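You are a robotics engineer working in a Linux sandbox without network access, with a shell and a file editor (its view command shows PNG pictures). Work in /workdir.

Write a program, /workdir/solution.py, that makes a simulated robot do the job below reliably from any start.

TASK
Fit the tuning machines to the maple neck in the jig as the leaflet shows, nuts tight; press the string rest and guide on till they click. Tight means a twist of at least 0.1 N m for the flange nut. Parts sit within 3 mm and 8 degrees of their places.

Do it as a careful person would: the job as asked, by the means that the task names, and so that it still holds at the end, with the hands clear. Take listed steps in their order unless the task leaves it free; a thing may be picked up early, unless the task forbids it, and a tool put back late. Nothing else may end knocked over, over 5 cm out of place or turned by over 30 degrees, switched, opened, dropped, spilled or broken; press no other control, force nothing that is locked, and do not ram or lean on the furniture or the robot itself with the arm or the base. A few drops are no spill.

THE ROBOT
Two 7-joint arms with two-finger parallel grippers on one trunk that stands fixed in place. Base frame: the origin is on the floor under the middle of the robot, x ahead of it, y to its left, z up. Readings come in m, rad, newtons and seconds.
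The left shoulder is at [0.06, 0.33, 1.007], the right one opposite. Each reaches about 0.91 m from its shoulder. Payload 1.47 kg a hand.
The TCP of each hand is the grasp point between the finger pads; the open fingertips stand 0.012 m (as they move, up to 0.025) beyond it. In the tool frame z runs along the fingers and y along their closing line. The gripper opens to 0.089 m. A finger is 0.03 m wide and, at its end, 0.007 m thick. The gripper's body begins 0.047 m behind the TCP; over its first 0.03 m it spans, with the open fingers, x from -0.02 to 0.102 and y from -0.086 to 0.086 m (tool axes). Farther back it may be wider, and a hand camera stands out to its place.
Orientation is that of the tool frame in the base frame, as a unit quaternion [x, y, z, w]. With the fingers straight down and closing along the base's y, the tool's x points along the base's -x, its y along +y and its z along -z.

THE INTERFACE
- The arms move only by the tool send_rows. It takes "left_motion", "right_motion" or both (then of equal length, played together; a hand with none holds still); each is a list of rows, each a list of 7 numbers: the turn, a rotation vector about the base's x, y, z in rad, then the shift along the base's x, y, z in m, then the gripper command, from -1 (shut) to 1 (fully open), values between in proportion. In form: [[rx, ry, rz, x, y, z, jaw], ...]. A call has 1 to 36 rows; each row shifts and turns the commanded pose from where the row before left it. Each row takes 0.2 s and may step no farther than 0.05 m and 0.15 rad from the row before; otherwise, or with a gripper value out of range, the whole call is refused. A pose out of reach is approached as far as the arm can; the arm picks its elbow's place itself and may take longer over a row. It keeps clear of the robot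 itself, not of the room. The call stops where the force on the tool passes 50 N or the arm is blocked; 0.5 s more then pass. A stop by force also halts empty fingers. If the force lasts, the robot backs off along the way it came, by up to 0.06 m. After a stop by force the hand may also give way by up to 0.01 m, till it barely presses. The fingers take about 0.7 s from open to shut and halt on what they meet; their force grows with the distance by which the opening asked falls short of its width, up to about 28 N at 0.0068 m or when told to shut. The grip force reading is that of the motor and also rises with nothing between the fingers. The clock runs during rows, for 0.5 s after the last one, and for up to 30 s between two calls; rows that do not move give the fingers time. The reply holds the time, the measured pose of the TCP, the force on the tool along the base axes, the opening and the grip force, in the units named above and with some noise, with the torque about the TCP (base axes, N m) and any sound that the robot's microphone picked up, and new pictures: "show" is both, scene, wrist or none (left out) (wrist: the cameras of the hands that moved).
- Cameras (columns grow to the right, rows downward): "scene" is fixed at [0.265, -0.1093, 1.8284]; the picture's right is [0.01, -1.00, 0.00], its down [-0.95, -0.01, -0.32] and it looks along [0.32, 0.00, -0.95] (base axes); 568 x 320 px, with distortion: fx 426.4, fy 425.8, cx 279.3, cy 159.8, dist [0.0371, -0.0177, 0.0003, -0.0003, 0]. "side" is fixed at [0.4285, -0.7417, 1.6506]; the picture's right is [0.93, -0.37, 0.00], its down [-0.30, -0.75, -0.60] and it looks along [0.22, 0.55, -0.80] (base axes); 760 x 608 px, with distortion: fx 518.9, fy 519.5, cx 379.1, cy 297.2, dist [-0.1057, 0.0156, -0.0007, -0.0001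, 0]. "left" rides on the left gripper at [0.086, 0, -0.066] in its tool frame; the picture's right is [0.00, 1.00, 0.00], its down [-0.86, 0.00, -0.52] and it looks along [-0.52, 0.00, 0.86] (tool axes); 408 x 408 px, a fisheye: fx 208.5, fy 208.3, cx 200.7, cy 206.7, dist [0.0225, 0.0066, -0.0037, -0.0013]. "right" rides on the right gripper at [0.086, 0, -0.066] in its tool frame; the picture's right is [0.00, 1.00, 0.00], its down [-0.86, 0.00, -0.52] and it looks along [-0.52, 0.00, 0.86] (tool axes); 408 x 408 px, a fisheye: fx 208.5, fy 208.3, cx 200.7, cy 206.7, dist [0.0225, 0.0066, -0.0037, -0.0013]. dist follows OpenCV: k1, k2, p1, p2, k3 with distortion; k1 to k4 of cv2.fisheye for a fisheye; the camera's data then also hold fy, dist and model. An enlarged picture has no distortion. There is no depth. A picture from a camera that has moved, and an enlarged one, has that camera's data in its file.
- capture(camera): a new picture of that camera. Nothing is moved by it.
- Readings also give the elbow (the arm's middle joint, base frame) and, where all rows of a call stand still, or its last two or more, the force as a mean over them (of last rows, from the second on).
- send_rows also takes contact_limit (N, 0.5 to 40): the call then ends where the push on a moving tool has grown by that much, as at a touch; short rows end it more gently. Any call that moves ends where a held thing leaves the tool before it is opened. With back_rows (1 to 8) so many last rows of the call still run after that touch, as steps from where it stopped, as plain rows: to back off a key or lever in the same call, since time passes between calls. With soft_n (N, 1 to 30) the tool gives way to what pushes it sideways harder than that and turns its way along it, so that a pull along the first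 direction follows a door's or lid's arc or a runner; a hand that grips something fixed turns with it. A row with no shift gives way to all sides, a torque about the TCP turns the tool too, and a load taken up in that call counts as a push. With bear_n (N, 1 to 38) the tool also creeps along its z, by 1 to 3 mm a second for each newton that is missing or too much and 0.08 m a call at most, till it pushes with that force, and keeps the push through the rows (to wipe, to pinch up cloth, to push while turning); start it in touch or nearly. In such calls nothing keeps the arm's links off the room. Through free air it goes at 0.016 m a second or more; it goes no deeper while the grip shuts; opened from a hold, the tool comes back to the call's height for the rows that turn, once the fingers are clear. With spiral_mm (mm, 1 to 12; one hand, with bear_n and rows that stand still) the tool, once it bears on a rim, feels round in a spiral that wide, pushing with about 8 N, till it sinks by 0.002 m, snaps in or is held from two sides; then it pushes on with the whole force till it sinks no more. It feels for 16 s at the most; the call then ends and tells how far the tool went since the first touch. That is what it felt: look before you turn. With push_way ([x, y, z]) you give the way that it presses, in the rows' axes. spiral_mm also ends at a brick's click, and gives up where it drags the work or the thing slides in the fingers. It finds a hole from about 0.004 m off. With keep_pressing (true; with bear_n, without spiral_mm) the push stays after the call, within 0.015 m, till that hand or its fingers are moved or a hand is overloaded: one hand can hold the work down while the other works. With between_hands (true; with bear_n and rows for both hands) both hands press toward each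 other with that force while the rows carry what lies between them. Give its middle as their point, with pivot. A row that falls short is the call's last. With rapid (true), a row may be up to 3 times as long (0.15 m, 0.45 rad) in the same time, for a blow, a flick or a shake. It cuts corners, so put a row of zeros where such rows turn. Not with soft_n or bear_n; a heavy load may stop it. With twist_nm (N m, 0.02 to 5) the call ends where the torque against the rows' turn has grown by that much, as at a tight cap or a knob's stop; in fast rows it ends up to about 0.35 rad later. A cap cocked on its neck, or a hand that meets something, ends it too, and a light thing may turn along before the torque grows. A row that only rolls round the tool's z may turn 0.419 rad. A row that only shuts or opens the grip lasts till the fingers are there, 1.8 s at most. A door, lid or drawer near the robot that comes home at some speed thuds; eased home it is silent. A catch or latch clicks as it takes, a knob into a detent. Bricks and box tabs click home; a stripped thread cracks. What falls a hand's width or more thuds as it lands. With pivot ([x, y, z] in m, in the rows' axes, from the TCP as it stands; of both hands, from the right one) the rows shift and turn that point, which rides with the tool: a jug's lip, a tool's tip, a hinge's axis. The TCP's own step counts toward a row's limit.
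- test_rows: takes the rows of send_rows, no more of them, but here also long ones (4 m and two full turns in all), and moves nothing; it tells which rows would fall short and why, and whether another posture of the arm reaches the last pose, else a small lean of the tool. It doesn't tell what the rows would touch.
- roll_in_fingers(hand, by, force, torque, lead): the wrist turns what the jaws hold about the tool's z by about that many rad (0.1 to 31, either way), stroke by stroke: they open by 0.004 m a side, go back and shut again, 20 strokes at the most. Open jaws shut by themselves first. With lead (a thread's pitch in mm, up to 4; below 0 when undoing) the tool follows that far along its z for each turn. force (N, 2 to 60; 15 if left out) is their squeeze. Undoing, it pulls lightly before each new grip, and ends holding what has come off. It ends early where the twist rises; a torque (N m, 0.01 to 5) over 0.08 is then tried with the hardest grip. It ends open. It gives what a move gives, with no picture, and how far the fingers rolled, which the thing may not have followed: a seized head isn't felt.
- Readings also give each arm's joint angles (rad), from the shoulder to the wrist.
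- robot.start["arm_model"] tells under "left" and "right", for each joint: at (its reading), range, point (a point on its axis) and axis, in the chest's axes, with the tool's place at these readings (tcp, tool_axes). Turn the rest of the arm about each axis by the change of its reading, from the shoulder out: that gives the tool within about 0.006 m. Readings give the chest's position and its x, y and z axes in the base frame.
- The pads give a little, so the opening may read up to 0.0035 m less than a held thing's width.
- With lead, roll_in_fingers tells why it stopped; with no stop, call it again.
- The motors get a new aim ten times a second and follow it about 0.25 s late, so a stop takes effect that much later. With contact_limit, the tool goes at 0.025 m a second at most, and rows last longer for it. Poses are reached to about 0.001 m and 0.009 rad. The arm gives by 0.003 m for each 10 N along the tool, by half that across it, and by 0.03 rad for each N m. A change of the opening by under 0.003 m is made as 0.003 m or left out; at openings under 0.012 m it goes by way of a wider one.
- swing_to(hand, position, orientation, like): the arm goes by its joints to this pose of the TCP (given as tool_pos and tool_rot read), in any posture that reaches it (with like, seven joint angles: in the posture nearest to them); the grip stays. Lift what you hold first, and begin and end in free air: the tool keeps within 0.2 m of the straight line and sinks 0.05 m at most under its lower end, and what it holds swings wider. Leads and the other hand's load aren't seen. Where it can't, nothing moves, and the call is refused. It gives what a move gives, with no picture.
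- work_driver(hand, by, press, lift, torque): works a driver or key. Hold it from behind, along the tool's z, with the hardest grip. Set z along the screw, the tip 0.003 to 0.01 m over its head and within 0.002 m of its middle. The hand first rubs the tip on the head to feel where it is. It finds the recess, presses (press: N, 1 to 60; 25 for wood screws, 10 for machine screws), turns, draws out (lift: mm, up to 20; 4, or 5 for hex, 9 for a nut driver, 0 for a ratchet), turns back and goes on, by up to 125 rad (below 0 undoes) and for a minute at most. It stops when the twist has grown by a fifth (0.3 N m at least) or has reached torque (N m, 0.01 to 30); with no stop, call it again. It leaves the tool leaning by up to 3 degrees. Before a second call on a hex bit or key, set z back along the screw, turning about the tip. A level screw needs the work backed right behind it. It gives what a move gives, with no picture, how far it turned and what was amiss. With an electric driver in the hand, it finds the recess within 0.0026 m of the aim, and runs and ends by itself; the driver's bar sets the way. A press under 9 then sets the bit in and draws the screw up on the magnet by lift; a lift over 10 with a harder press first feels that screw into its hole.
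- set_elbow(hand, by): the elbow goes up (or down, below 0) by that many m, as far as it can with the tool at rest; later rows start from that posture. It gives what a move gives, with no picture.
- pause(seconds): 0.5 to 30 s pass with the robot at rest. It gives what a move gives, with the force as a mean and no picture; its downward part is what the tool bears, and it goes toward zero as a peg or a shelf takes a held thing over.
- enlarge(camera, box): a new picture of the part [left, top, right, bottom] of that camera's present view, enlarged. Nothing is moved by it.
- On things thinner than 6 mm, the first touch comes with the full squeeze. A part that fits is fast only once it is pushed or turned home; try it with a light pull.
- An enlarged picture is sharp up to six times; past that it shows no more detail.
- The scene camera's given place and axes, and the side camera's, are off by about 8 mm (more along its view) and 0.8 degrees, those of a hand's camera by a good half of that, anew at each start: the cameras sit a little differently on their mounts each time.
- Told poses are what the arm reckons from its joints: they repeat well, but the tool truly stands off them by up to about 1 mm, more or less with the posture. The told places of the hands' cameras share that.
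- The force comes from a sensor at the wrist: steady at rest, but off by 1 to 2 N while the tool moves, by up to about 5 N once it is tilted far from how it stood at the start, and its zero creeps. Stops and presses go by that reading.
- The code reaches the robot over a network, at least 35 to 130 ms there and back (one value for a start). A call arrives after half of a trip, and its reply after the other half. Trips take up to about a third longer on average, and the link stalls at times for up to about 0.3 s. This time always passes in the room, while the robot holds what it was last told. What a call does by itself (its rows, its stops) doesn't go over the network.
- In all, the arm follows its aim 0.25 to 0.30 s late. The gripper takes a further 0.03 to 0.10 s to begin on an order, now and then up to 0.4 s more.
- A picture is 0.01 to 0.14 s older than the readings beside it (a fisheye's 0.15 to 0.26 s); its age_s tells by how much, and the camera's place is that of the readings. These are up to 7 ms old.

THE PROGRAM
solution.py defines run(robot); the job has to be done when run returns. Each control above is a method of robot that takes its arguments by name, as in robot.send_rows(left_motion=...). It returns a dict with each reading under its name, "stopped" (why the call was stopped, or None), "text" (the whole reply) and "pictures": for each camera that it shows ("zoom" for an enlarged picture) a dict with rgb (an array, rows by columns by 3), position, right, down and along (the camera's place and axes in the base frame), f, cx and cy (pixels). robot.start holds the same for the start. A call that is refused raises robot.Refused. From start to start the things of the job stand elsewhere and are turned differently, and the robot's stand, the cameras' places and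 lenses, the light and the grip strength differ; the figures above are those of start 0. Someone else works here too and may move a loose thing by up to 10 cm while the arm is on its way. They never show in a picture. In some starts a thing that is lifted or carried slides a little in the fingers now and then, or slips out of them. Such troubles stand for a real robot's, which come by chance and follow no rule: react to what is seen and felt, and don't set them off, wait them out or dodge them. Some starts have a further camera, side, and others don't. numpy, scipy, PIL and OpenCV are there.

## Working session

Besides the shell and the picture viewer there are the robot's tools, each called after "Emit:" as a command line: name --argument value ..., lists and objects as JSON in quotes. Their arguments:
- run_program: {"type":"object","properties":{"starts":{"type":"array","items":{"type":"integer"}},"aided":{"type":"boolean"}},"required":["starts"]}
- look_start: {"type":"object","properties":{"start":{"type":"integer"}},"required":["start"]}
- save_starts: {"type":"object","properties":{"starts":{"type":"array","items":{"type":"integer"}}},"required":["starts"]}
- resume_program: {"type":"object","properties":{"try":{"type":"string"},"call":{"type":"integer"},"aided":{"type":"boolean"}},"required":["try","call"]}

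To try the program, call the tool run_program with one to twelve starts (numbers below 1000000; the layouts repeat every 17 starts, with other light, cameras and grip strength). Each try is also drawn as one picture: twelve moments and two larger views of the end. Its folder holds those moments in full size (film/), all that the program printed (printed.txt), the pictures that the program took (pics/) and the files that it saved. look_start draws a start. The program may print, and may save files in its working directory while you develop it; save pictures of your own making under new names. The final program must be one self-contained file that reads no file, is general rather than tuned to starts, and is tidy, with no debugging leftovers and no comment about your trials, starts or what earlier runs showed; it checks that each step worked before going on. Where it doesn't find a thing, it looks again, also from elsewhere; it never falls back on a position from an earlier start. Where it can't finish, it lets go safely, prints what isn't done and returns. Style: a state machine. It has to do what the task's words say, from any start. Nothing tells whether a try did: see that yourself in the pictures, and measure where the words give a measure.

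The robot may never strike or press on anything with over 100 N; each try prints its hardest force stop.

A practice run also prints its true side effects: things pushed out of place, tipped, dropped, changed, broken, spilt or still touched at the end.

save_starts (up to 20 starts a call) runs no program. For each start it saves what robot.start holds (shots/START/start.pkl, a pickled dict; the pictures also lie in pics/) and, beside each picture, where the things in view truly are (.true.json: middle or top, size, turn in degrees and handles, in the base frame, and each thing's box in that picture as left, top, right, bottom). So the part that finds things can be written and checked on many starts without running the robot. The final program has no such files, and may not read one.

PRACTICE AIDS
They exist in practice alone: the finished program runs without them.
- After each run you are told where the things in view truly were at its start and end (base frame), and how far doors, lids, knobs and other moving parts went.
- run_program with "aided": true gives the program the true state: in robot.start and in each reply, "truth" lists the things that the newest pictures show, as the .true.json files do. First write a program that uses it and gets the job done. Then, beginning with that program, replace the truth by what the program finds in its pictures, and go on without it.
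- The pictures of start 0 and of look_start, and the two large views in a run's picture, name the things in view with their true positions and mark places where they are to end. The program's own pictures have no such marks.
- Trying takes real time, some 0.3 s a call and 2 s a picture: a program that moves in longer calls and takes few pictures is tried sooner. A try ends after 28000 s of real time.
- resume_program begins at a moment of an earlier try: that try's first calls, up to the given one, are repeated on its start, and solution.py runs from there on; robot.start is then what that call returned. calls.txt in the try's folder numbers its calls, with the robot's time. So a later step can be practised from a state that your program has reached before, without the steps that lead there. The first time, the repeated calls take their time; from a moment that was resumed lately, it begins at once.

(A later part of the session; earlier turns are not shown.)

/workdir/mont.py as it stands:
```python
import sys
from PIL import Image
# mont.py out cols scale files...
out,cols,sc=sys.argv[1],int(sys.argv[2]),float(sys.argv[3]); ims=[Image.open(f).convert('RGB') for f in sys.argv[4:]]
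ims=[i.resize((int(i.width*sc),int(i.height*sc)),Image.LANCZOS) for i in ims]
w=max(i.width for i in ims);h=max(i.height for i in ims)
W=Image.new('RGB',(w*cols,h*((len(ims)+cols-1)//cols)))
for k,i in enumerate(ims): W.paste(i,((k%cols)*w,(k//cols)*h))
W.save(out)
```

View /workdir/pics/a.png

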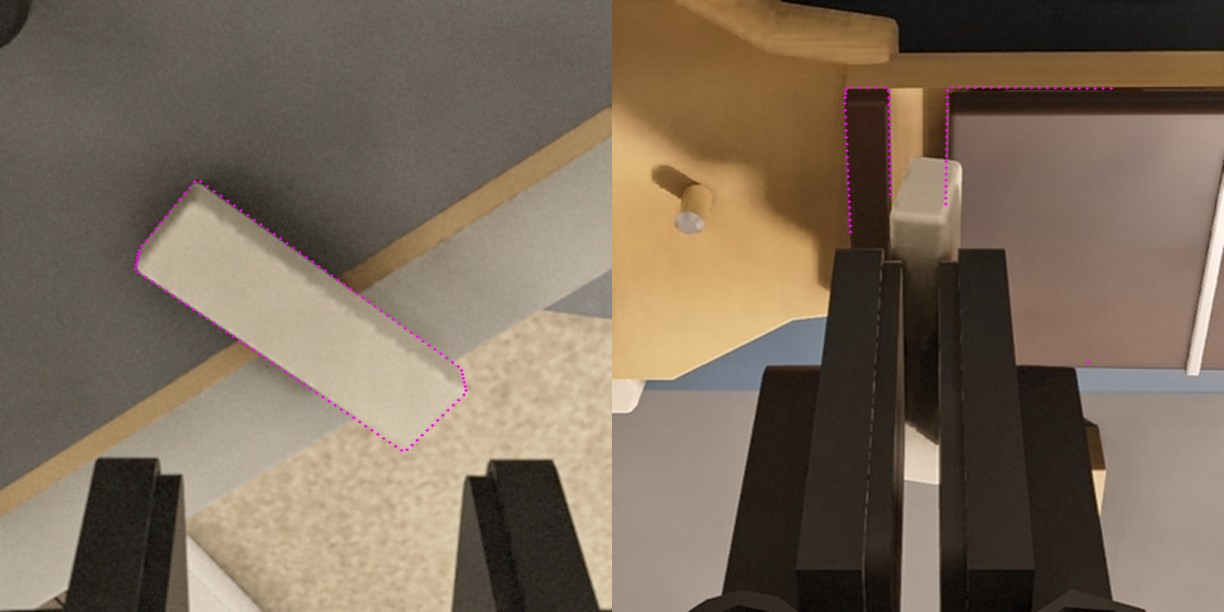

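```bash
cd /workdir; awk '$1>=1220 && $1<=1290' runs/037_start69/truth.txt | python3 -c "
import sys,ast
for l in sys.stdin:
    n,r=l.split(' ',1); r=ast.literal_eval(r)
    print(n,[t for t in r if t[0][:3] not in ('tun','fla','map','nec')])
" | cut -c1-250; grep -h -E "hand over|held string rest|fretboard|peck|press " runs/034_*/log.txt runs/033_*/log.txt | cut -c1-150 | head -150
```

```text
1220 [('bone s', [0.333, 0.129, 0.762], 174.0, 90), ('string', [0.387, 0.132, 0.765], -90.0, 0), ('label ', [0.67, 0.22, 0.774], -90.0, 0)]
1221 [('bone s', [0.333, 0.129, 0.762], 174.0, 90), ('string', [0.387, 0.132, 0.765], -90.0, 0), ('label ', [0.67, 0.22, 0.774], -90.0, 0)]
1223 [('bone s', [0.333, 0.129, 0.762], 174.0, 90), ('string', [0.387, 0.132, 0.765], -90.0, 0)]
1244 [('bone s', [0.52, -0.14, 0.826], 90.0, 169), ('string', [0.387, 0.132, 0.765], -90.0, 0)]
1256 [('bone s', [0.519, -0.139, 0.812], 90.0, 180), ('string', [0.387, 0.132, 0.765], -90.0, 0), ('label ', [0.67, 0.22, 0.774], -90.0, 0)]
1257 [('bone s', [0.519, -0.139, 0.812], 90.0, 180), ('string', [0.387, 0.132, 0.765], -90.0, 0), ('label ', [0.67, 0.22, 0.774], -90.0, 0)]
1258 [('bone s', [0.519, -0.139, 0.812], 90.0, 180), ('string', [0.387, 0.132, 0.765], -90.0, 0), ('label ', [0.67, 0.22, 0.774], -90.0, 0)]
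1259 [('bone s', [0.519, -0.139, 0.812], 90.0, 180), ('string', [0.387, 0.132, 0.765], -90.0, 0), ('label ', [0.67, 0.22, 0.774], -90.0, 0)]
1260 [('bone s', [0.519, -0.139, 0.812], 90.0, 180), ('string', [0.387, 0.132, 0.765], -90.0, 0), ('label ', [0.67, 0.22, 0.774], -90.0, 0)]
1262 [('bone s', [0.519, -0.139, 0.812], 90.0, 180), ('string', [0.387, 0.132, 0.765], -90.0, 0), ('label ', [0.67, 0.22, 0.774], -90.0, 0)]
1264 [('bone s', [0.519, -0.139, 0.812], 90.0, 180), ('string', [0.387, 0.132, 0.765], -90.0, 0)]
1266 [('bone s', [0.519, -0.139, 0.812], 90.0, 180), ('string', [0.387, 0.132, 0.765], -90.0, 0)]
1268 [('bone s', [0.519, -0.139, 0.812], 90.0, 180), ('string', [0.387, 0.132, 0.765], -90.0, 0)]
1270 [('bone s', [0.519, -0.139, 0.812], 90.0, 180), ('string', [0.387, 0.132, 0.765], -90.0, 0)]
1279 [('bone s', [0.487, 0.092, 0.762], -11.0, 90), ('string', [0.387, 0.132, 0.765], -90.0, 2), ('label ', [0.67, 0.22, 0.774], -90.0, 0)]
1280 [('bone s', [0.487, 0.092, 0.762], -11.0, 90), ('string', [0.387, 0.132, 0.765], -90.0, 2), ('label ', [0.67, 0.22, 0.774], -90.0, 0)]
1281 [('bone s', [0.487, 0.092, 0.762], -11.0, 90), ('string', [0.387, 0.132, 0.765], -90.0, 2), ('label ', [0.67, 0.22, 0.774], -90.0, 0)]
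1282 [('bone s', [0.487, 0.092, 0.762], -11.0, 90), ('string', [0.387, 0.132, 0.765], -90.0, 2), ('label ', [0.67, 0.22, 0.774], -90.0, 0)]
1284 [('bone s', [0.487, 0.092, 0.762], -11.0, 90), ('string', [0.387, 0.132, 0.765], -90.0, 2), ('pencil', [0.69, 0.099, 0.753], -90.0, 90)]
 386 c214 v70 fretboard at -470 [0.5, -0.1, 0.3]
 395 c217 v70 fretboard at -150 [-0.1, 0.6, 0.6]
2088 c1099 v118 held string rest 0.69 <[0.3, 0.3, 0.0] yaw 0.3 tilt 0.0> width 6.00
2092 c1101 v118 fretboard 4.85
2100 c1105 v118 peck 3.90 [-0.5, 0.2, 1.0] [-0.8, -0.9, 0.8]
2101 c1106 v118 press 10 [718.6, -137.4, 838.9] [-1.3, -1.1, 9.0]
2103 c1107 v118 press 18 [718.0, -137.5, 837.6] [-3.6, -1.4, 17.1]
2166 c1138 v124 press 10 [719.4, -105.0, 836.6] [-2.2, -1.5, 10.5]
2168 c1139 v124 press 18 [719.0, -105.3, 835.4] [-3.5, -1.4, 16.7]
 491 c262 v78 fretboard at -470 [0.5, -0.3, 0.4]
 501 c266 v78 fretboard at -150 [0.3, -0.1, 0.3]
1580 c761 v132 held string rest 0.68 <[-0.8, -0.3, 0.0] yaw -0.1 tilt 0.0> width 6.00
1584 c763 v132 fretboard 6.12
1590 c766 v132 peck 5.60 [0.3, -0.3, 0.5] [-0.3, -0.3, 0.4]
1591 c767 v132 press 10 [522.0, -138.0, 838.9] [1.1, -0.6, 7.4]
1593 c768 v132 press 18 [522.1, -138.1, 838.8] [-0.7, -0.8, 17.0]
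1595 c769 v132 press 26 [522.1, -138.2, 838.8] [-0.8, -0.5, 24.2]
 420 c227 v70 fretboard at -470 [0.3, 0.8, 0.5]
 429 c230 v70 fretboard at -150 [0.5, -0.3, 0.4]
1481 c712 v118 held string rest 0.50 <[2.8, 0.1, 0.0] yaw 0.1 tilt 0.0> width 6.00
1485 c714 v118 fretboard 4.35
1494 c719 v118 peck 1.80 [0.2, 0.3, 2.6] [0.3, -0.8, -0.3]
1505 c725 v118 peck 5.20 [0.2, 0.2, -0.8] [0.4, -0.6, 0.1]
1507 c726 v118 press 10 [617.7, -138.5, 836.4] [0.0, -0.8, 8.3]
1508 c727 v118 press 18 [617.7, -138.5, 836.4] [-0.3, 0.0, 16.7]
1510 c728 v118 press 26 [617.7, -138.5, 836.4] [-0.8, -0.4, 25.0]
1624 c785 v124 held string rest 0.54 <[0.1, 0.4, 0.0] yaw -1.5 tilt 0.0> width 6.00
1627 c787 v124 fretboard 6.90
1639 c793 v124 peck 3.80 [0.5, 0.1, 3.1] [0.4, -1.0, 0.4]
1640 c794 v124 press 10 [620.2, -138.6, 841.2] [-1.5, -1.6, 9.4]
1642 c795 v124 press 18 [619.6, -138.7, 840.3] [-2.0, -0.8, 18.1]
1712 c827 v130 press 10 [620.8, -106.5, 836.8] [-1.1, -1.1, 9.6]
1714 c828 v130 press 18 [620.5, -106.7, 836.6] [-1.7, -1.6, 17.7]
1715 c829 v130 press 26 [620.1, -107.0, 835.4] [-2.2, -1.7, 24.2]
 445 c238 v72 fretboard at -470 [0.3, -0.3, 0.5]
 454 c242 v72 fretboard at -150 [0.5, 0.7, 0.5]
1432 c707 v120 held string rest 0.69 <[-0.8, -0.4, 0.0] yaw -0.3 tilt 0.0> width 5.90
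1435 c709 v120 fretboard 5.50
1446 c715 v120 peck 3.50 [-0.4, -0.5, 2.0] [-0.8, -0.3, -0.5]
1448 c716 v120 press 10 [521.5, -87.4, 838.6] [-1.6, -1.8, 9.8]
1450 c717 v120 press 18 [520.7, -87.9, 837.4] [-0.3, -1.4, 15.9]
1510 c748 v126 press 10 [521.1, -56.6, 836.7] [-3.6, 1.4, 9.2]
1512 c749 v126 press 18 [520.6, -56.2, 835.5] [-3.8, 1.6, 16.8]
 430 c236 v75 fretboard at -470 [-0.7, -0.2, 0.6]
 439 c239 v75 fretboard at -150 [0.2, 0.7, 0.5]
1385 c693 v125 held string rest 0.69 <[-0.2, 0.1, 0.0] yaw -0.0 tilt 0.0> width 6.00
1389 c695 v125 fretboard 6.10
1398 c700 v125 peck 4.30 [-0.2, 0.5, 1.8] [0.4, -0.4, 1.1]
1400 c701 v125 press 10 [668.8, -37.4, 839.4] [-1.6, -1.7, 9.7]
1401 c702 v125 press 18 [668.1, -37.8, 838.5] [-2.4, -1.5, 16.6]
1458 c731 v131 press 10 [669.6, -6.1, 837.1] [-0.1, 1.2, 8.9]
1460 c732 v131 press 18 [669.1, -5.9, 835.7] [-0.9, 1.6, 15.8]
 490 c263 v79 fretboard at -470 [0.1, 0.6, 0.7]
 498 c266 v79 fretboard at -150 [0.1, -0.8, 0.4]
1594 c787 v138 held string rest 0.77 <[-1.0, -0.3, 0.0] yaw -0.4 tilt 0.0> width 5.90
1598 c789 v138 fretboard 4.77
1609 c795 v138 peck 5.70 [0.6, 0.1, -0.9] [0.8, 0.0, 1.6]
1610 c796 v138 press 10 [622.3, -137.6, 836.2] [0.6, 0.0, 9.1]
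1612 c797 v138 press 18 [622.3, -137.7, 836.2] [0.4, -0.9, 17.1]
1614 c798 v138 press 26 [622.2, -137.7, 836.1] [-0.7, -1.3, 25.3]
1722 c851 v144 held string rest 0.60 <[-0.9, 0.2, 0.0] yaw 0.2 tilt 0.0> width 5.90
1726 c853 v144 fretboard 5.47
1737 c859 v144 peck 4.20 [-0.3, -0.3, 1.3] [0.6, 0.0, 1.7]
1739 c860 v144 press 10 [620.8, -138.2, 838.3] [-1.9, -0.7, 9.1]
1808 c896 v150 press 10 [621.3, -106.2, 836.5] [-0.8, -0.3, 10.2]
1810 c897 v150 press 18 [621.1, -106.2, 836.3] [-0.2, -1.4, 17.4]
1812 c898 v150 press 26 [621.0, -106.2, 836.0] [-0.7, -1.1, 25.5]
1814 c899 v150 press 32 [620.6, -106.5, 835.1] [-1.0, -0.5, 31.1]
 418 c233 v70 fretboard at -470 [-0.3, -0.1, 0.6]
 426 c236 v70 fretboard at -150 [0.1, 0.7, 0.4]
1477 c725 v118 held string rest 0.61 <[0.7, 0.3, 0.0] yaw -0.1 tilt 0.0> width 6.00
1480 c727 v118 fretboard 6.69
1490 c732 v118 peck 5.80 [0.3, 0.3, 0.9] [-0.6, 0.4, 1.3]
1492 c733 v118 press 10 [568.7, -38.6, 838.6] [-2.6, -1.4, 10.1]
1494 c734 v118 press 18 [569.0, -38.5, 838.6] [-2.8, -0.9, 17.4]
1496 c735 v118 press 26 [569.0, -38.6, 838.6] [-2.2, -0.8, 24.1]
1607 c792 v124 held string rest 0.76 <[-1.1, -0.1, 0.0] yaw -0.4 tilt 0.0> width 6.00
1611 c794 v124 fretboard 4.63
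1616 c797 v124 peck 4.10 [-0.6, -0.2, 0.5] [-1.5, 0.4, 2.0]
1618 c798 v124 press 10 [567.6, -38.8, 837.0] [-1.8, -0.4, 8.5]
1684 c831 v130 press 10 [568.5, -7.2, 836.6] [-1.2, 0.4, 10.0]
1686 c832 v130 press 18 [568.2, -7.1, 836.3] [0.7, 0.1, 15.4]
1688 c833 v130 press 26 [567.9, -7.0, 835.1] [-0.7, 0.5, 24.4]
 431 c232 v70 fretboard at -470 [-0.2, -0.6, 0.6]
 440 c235 v70 fretboard at -150 [-0.3, 0.6, 0.5]
1517 c742 v125 held string rest 0.66 <[-0.9, -0.2, 0.0] yaw -0.2 tilt 0.0> width 6.00
1521 c744 v125 fretboard 5.30
1527 c747 v125 peck 5.50 [0.3, 0.1, -0.2] [0.2, 0.8, 0.2]
1528 c748 v125 press 10 [571.3, -87.8, 838.1] [-2.1, -0.6, 9.9]
1530 c749 v125 press 18 [571.4, -87.9, 838.0] [-3.5, -0.1, 18.1]
1532 c750 v125 press 26 [571.3, -87.9, 837.7] [-1.4, 0.2, 24.9]
1663 c817 v135 held string rest 0.69 <[-0.4, -0.3, 0.0] yaw -0.1 tilt 0.0> width 6.00
1667 c819 v135 fretboard 5.41
1678 c825 v135 peck 4.30 [-0.3, 0.1, 1.1] [-0.6, 0.0, 0.2]
1680 c826 v135 press 10 [569.6, -88.1, 838.3] [-0.8, -0.4, 8.3]
1753 c860 v141 press 10 [571.1, -57.0, 836.8] [-1.6, 1.9, 9.9]
1755 c861 v141 press 18 [570.9, -56.8, 835.8] [-0.8, 1.6, 17.6]
 411 c231 v70 fretboard at -470 [-0.6, -0.6, 0.7]
 420 c234 v70 fretboard at -150 [0.2, -0.4, 0.2]
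1462 c737 v125 held string rest 0.67 <[-2.0, -0.3, 0.0] yaw -0.0 tilt 0.0> width 5.90
1466 c739 v125 fretboard 4.89
1476 c745 v125 peck 4.30 [-0.4, -0.4, 0.6] [-1.3, -0.1, -0.9]
1478 c746 v125 press 10 [569.6, -138.7, 837.7] [-1.8, -0.6, 9.4]
1542 c779 v131 press 10 [569.9, -106.8, 836.3] [-1.1, 2.6, 9.8]
1544 c780 v131 press 18 [569.7, -106.6, 836.0] [-1.7, 2.9, 17.3]
1546 c781 v131 press 26 [569.5, -105.9, 834.7] [-0.5, 2.0, 23.7]
 396 c216 v70 fretboard at -470 [0.6, -0.0, 0.6]
 404 c219 v70 fretboard at -150 [-0.1, 0.1, 0.5]
1448 c694 v119 held string rest 0.85 <[-1.8, -0.3, 0.0] yaw -0.6 tilt 0.0> width 5.90
1451 c696 v119 fretboard 4.29
1457 c699 v119 peck 5.50 [0.3, -0.1, -1.2] [1.3, -0.7, -0.3]
1459 c700 v119 press 10 [674.3, -88.0, 837.8] [0.0, -1.5, 9.0]
1461 c701 v119 press 18 [674.4, -88.2, 837.7] [-0.3, -1.1, 16.9]
1462 c702 v119 press 26 [674.1, -88.2, 837.5] [1.1, -1.3, 23.9]
1568 c756 v125 held string rest 0.75 <[-2.0, -0.2, 0.0] yaw -0.6 tilt 0.0> width 5.90
1572 c758 v125 fretboard 4.45
1577 c761 v125 peck 3.30 [-0.7, -0.2, 1.1] [-1.4, -0.7, -1.0]
1579 c762 v125 press 10 [672.1, -88.3, 838.0] [-0.7, -1.0, 7.7]
1642 c794 v131 press 10 [670.9, -56.4, 837.2] [-0.2, -1.1, 9.1]
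1644 c795 v131 press 18 [670.8, -56.4, 837.0] [-1.2, -1.0, 17.0]
1646 c796 v131 press 26 [670.2, -56.3, 836.0] [-1.6, -1.7, 24.9]
1497 c738 v127 held string rest 0.58 <[-0.5, -0.3, 0.0] yaw -0.5 tilt 0.0> width 5.90
1501 c740 v127 fretboard 5.65
1506 c743 v127 peck 0.20 [-0.0, 0.3, 5.5] [0.6, -0.1, 0.6]
1514 c747 v127 peck 4.40 [-0.5, 1.1, 1.3] [0.1, -0.2, 0.6]
1515 c748 v127 press 8 [-0.1, 1.4, 1.1] [-2.0, -0.5, 7.7]
1517 c749 v127 press 14 [-1.0, 1.5, 0.2] [-2.6, -1.2, 12.7]
1685 c830 v145 press 10 [0.6, -0.5, 1.8] [-0.2, 0.1, 8.8]
1687 c831 v145 press 18 [0.3, -0.3, 0.7] [-0.1, 0.1, 15.3]
1504 c749 v135 held string rest 0.65 <[-0.5, 0.1, 0.0] yaw 0.2 tilt 0.0> width 6.00
1508 c751 v135 fretboard 5.89
1515 c755 v135 peck 4.10 [-0.3, -0.5, 1.8] [0.1, 0.9, 1.6]
1517 c756 v135 press 8 [-0.4, -0.3, 1.7] [-0.4, 0.2, 6.9]
1518 c757 v135 press 14 [-0.6, -0.4, 0.5] [-1.5, 0.2, 12.4]
1582 c789 v141 press 10 [0.7, -0.6, 1.6] [-1.7, 0.3, 9.1]
1584 c790 v141 press 18 [0.3, -0.5, 1.5] [-2.4, 0.7, 17.1]
1586 c791 v141 press 26 [-0.1, -0.5, 0.4] [-1.1, -0.5, 24.1]
```

```bash
cd /workdir; ls -ld --time-style=full-iso runs/03* | awk '{print $6,$7,$9}' | cut -c1-60; for d in runs/034_* runs/037*; do echo $d $(tail -1 $d/calls.txt) $(ls $d/pics | wc -l); done; cat runs/037_start69/printed.txt | head -20; ls runs/037_start69 | grep -v -E "^[osv][0-9]"
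```

```text
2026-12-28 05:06:27.305883999 runs/030_start17
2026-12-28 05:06:35.325883639 runs/030_start18
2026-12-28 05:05:56.049885403 runs/030_start19
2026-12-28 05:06:02.313885121 runs/030_start23
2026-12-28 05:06:14.017884596 runs/030_start24
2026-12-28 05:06:04.289885033 runs/030_start26
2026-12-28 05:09:23.773876074 runs/031_start17
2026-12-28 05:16:19.577857401 runs/032_start34
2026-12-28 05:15:52.045858637 runs/032_start35
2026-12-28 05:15:50.233858719 runs/032_start36
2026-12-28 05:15:59.017858324 runs/032_start37
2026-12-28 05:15:51.377858667 runs/032_start38
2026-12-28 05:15:38.285859255 runs/032_start40
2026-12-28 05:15:59.121858319 runs/032_start41
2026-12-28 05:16:21.509857314 runs/032_start42
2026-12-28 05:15:55.433858485 runs/032_start43
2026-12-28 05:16:06.777857976 runs/032_start46
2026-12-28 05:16:16.949857519 runs/032_start49
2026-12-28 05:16:21.201857328 runs/032_start50
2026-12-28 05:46:23.629776383 runs/033_start51
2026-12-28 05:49:17.189768588 runs/033_start52
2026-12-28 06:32:11.217652992 runs/033_start53
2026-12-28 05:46:28.101776182 runs/033_start56
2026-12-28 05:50:27.681765423 runs/033_start57
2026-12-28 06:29:43.033659646 runs/033_start62
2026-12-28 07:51:40.125438825 runs/034_start68
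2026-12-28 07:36:01.789480965 runs/034_start69
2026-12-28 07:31:34.413492973 runs/034_start71
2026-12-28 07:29:54.137497476 runs/034_start72
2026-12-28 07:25:47.761508540 runs/034_start74
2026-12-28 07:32:04.449491624 runs/034_start75
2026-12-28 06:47:47.725610934 runs/034_start76
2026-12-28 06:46:10.317615309 runs/034_start77
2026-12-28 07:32:56.245489298 runs/034_start78
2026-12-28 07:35:13.345483141 runs/034_start80
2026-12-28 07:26:56.633505447 runs/034_start81
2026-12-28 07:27:58.665502662 runs/034_start83
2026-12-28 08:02:13.309410390 runs/035_start1
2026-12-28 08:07:53.877395095 runs/036_start1
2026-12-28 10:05:29.649078228 runs/037_start69
runs/034_start68 1141 2174.0 s send_rows 256
runs/034_start69 889 1820.7 s send_rows 302
runs/034_start71 832 1721.6 s send_rows 268
runs/034_start72 752 1518.2 s send_rows 260
runs/034_start74 734 1465.2 s send_rows 270
runs/034_start75 902 1819.6 s send_rows 308
runs/034_start76 217 388.6 s enlarge 162
runs/034_start77 184 322.7 s enlarge 158
runs/034_start78 836 1694.5 s send_rows 268
runs/034_start80 864 1761.1 s send_rows 290
runs/034_start81 784 1552.1 s send_rows 270
runs/034_start83 798 1650.9 s send_rows 270
runs/037_start69 1538 2665.9 s swing_to 546
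take_nut: the nut is not where it seemed to be
take_nut: the nut has slipped out of the fingers
seat_rest: the string rest has slipped out of the fingers
take_rest: the string rest has slipped out of the fingers
take_rest: something is in the way of the left hand
take_rest: something is in the way of the left hand
take_rest: something is in the way of the left hand
take_rest: something is in the way of the left hand
take_rest: something is in the way of the left hand
take_rest: something is in the way of the left hand
take_rest: the string rest cannot be got at
take_rest: something is in the way of the left hand
take_rest: something is in the way of the left hand
take_rest: something is in the way of the left hand
take_rest: the string rest cannot be got at
take_rest: the string rest cannot be got at
take_rest: something is in the way of the left hand
take_rest: something is in the way of the left hand
take_rest: the string rest is not where it seemed to be
take_rest: the string rest cannot be got at
calls.txt
film
film.png
log.txt
pics
printed.txt
solution.py
truth.txt
```

```bash
cd /workdir; grep -h -E "TROUBLE|heard thud" runs/034_*/log.txt runs/033_*/log.txt /dev/null | cut -c1-150 | head -60; for d in runs/034_* runs/033_*; do echo $d $(grep -c TROUBLE $d/log.txt) $(tail -1 $d/printed.txt | cut -c1-100); done
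```

```text
 208 c119 v37 TROUBLE the tuner has shifted in the fingers
 676 c368 v107 TROUBLE what the left hand held has slipped out
1646 c793 v132 TROUBLE the string rest does not click in this way up
1710 c828 v137 TROUBLE the left arm was stopped on its way: stopped in row 3 (left hand): the arm was blocked; the commanded pose is now the measured 
1715 c832 v137 heard thud
1723 c836 v137 TROUBLE the left arm was stopped on its way: stopped in row 3 (left hand): the arm was blocked (forearm on something outside); the comm
1728 c843 v141 TROUBLE no string rest is to be seen
1813 c884 v147 TROUBLE the left arm was stopped on its way: stopped in row 8 (left hand): the arm was blocked; the commanded pose is now the measured 
1818 c888 v147 heard thud
1554 c748 v118 TROUBLE the string rest does not click in this way up
 283 c155 v52 TROUBLE something is in the way of the left hand
 248 c131 v40 TROUBLE the tuner does not go into its nest
1508 c741 v127 TROUBLE the string rest is not between the fingers
1535 c756 v132 heard thud
1535 c756 v132 TROUBLE what the left hand held has slipped out
1659 c817 v138 TROUBLE the string rest does not click in this way up
 119 c62 v20 TROUBLE something is in the way of the left hand
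 280 c154 v49 TROUBLE what the left hand held has slipped out
 380 c209 v69 TROUBLE no tuner is to be seen
 380 c213 v73 TROUBLE no tuner is to be seen
 380 c217 v77 TROUBLE no tuner is to be seen
 306 c168 v59 TROUBLE no tuner is to be seen
 306 c172 v63 TROUBLE no tuner is to be seen
 306 c176 v67 TROUBLE no tuner is to be seen
 306 c180 v71 TROUBLE no tuner is to be seen
 306 c184 v75 TROUBLE no tuner is to be seen
1544 c758 v118 TROUBLE the string rest does not click in this way up
 498 c270 v81 TROUBLE the nut is not between the fingers
1587 c775 v125 TROUBLE the string rest does not click in this way up
1594 c782 v129 TROUBLE no string rest is to be seen
 434 c243 v75 TROUBLE the nut is not where it seemed to be
1510 c724 v119 TROUBLE the string rest does not click in this way up
 135 c65 v23 TROUBLE the tuner does not sit in its nest
 164 c82 v30 TROUBLE the left arm was stopped on its way: stopped in row 3 (left hand): the force on the tool passed its limit at 56 N (the readings a
 206 c105 v37 TROUBLE the left arm was stopped on its way: stopped in row 3 (left hand): the force on the tool passed its limit at 58 N (the readings 
 245 c127 v44 TROUBLE the left arm was stopped on its way: stopped in row 3 (left hand): the force on the tool passed its limit at 58 N (the readings 
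 358 c202 v64 TROUBLE the neck is not where it was
 360 c204 v65 TROUBLE the neck is not where it was
 361 c206 v66 TROUBLE the neck is not where it was
 363 c208 v67 TROUBLE the neck is not where it was
1411 c692 v120 TROUBLE the string rest is not where it seemed to be
1561 c770 v133 TROUBLE the guide does not go over its pin
1611 c794 v139 TROUBLE the guide does not go over its pin
 136 c74 v23 TROUBLE the tuner does not sit in its nest
 167 c93 v30 TROUBLE the left arm was stopped on its way: stopped in row 2 (left hand): the force on the tool passed its limit at 70 N (the readings a
 203 c115 v37 TROUBLE the left arm was stopped on its way: stopped in row 2 (left hand): the force on the tool passed its limit at 69 N (the readings 
 241 c137 v44 TROUBLE the left arm was stopped on its way: stopped in row 2 (left hand): the force on the tool passed its limit at 68 N (the readings 
 260 c133 v47 TROUBLE the tuner does not sit in its nest
 300 c154 v54 TROUBLE the left arm was stopped on its way: stopped in row 2 (left hand): the force on the tool passed its limit at 56 N (the readings 
 342 c176 v61 TROUBLE the left arm was stopped on its way: stopped in row 2 (left hand): the force on the tool passed its limit at 64 N (the readings 
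 383 c198 v68 TROUBLE the left arm was stopped on its way: stopped in row 3 (left hand): the force on the tool passed its limit at 54 N (the readings 
 481 c269 v88 TROUBLE the nut is not between the fingers
 617 c351 v111 TROUBLE something is in the way of the nut
 636 c363 v116 TROUBLE something is in the way of the nut
runs/034_start68 0 Done
runs/034_start69 7 Not done: fit_rest: the left arm was stopped on its way: stopped in row 8 (left hand): the arm was b
runs/034_start71 1 Done
runs/034_start72 0 Done
runs/034_start74 1 Done
runs/034_start75 4 Done
runs/034_start76 5 Not done: fit_tuner: no tuner is to be seen
runs/034_start77 5 Not done: fit_tuner: no tuner is to be seen
runs/034_start78 1 Done
runs/034_start80 3 Done
runs/034_start81 1 Done
runs/034_start83 1 Done
runs/033_start51 4 Not done: fit_tuner: the left arm was stopped on its way: stopped in row 3 (left hand): the force on
runs/033_start52 4 Not done: lower_neck: the neck is not where it was
runs/033_start53 3 Done
runs/033_start56 4 Not done: fit_tuner: the left arm was stopped on its way: stopped in row 2 (left hand): the force on
runs/033_start57 4 Not done: fit_tuner: the left arm was stopped on its way: stopped in row 3 (left hand): the force on
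runs/033_start62 3 Done
```

```bash
cd /workdir; python3 mont.py pics/a.png 2 1.5 runs/037_start69/v076.jpg runs/037_start69/v077.jpg runs/037_start69/v141.jpg runs/037_start69/v142.jpg; cat lib.py
```

```text
import glob
OFFLINE=True
exec(''.join(open(f).read() for f in sorted(glob.glob('/workdir/src/[0-8]*.py'))+['/workdir/src/dbg.py']))
```

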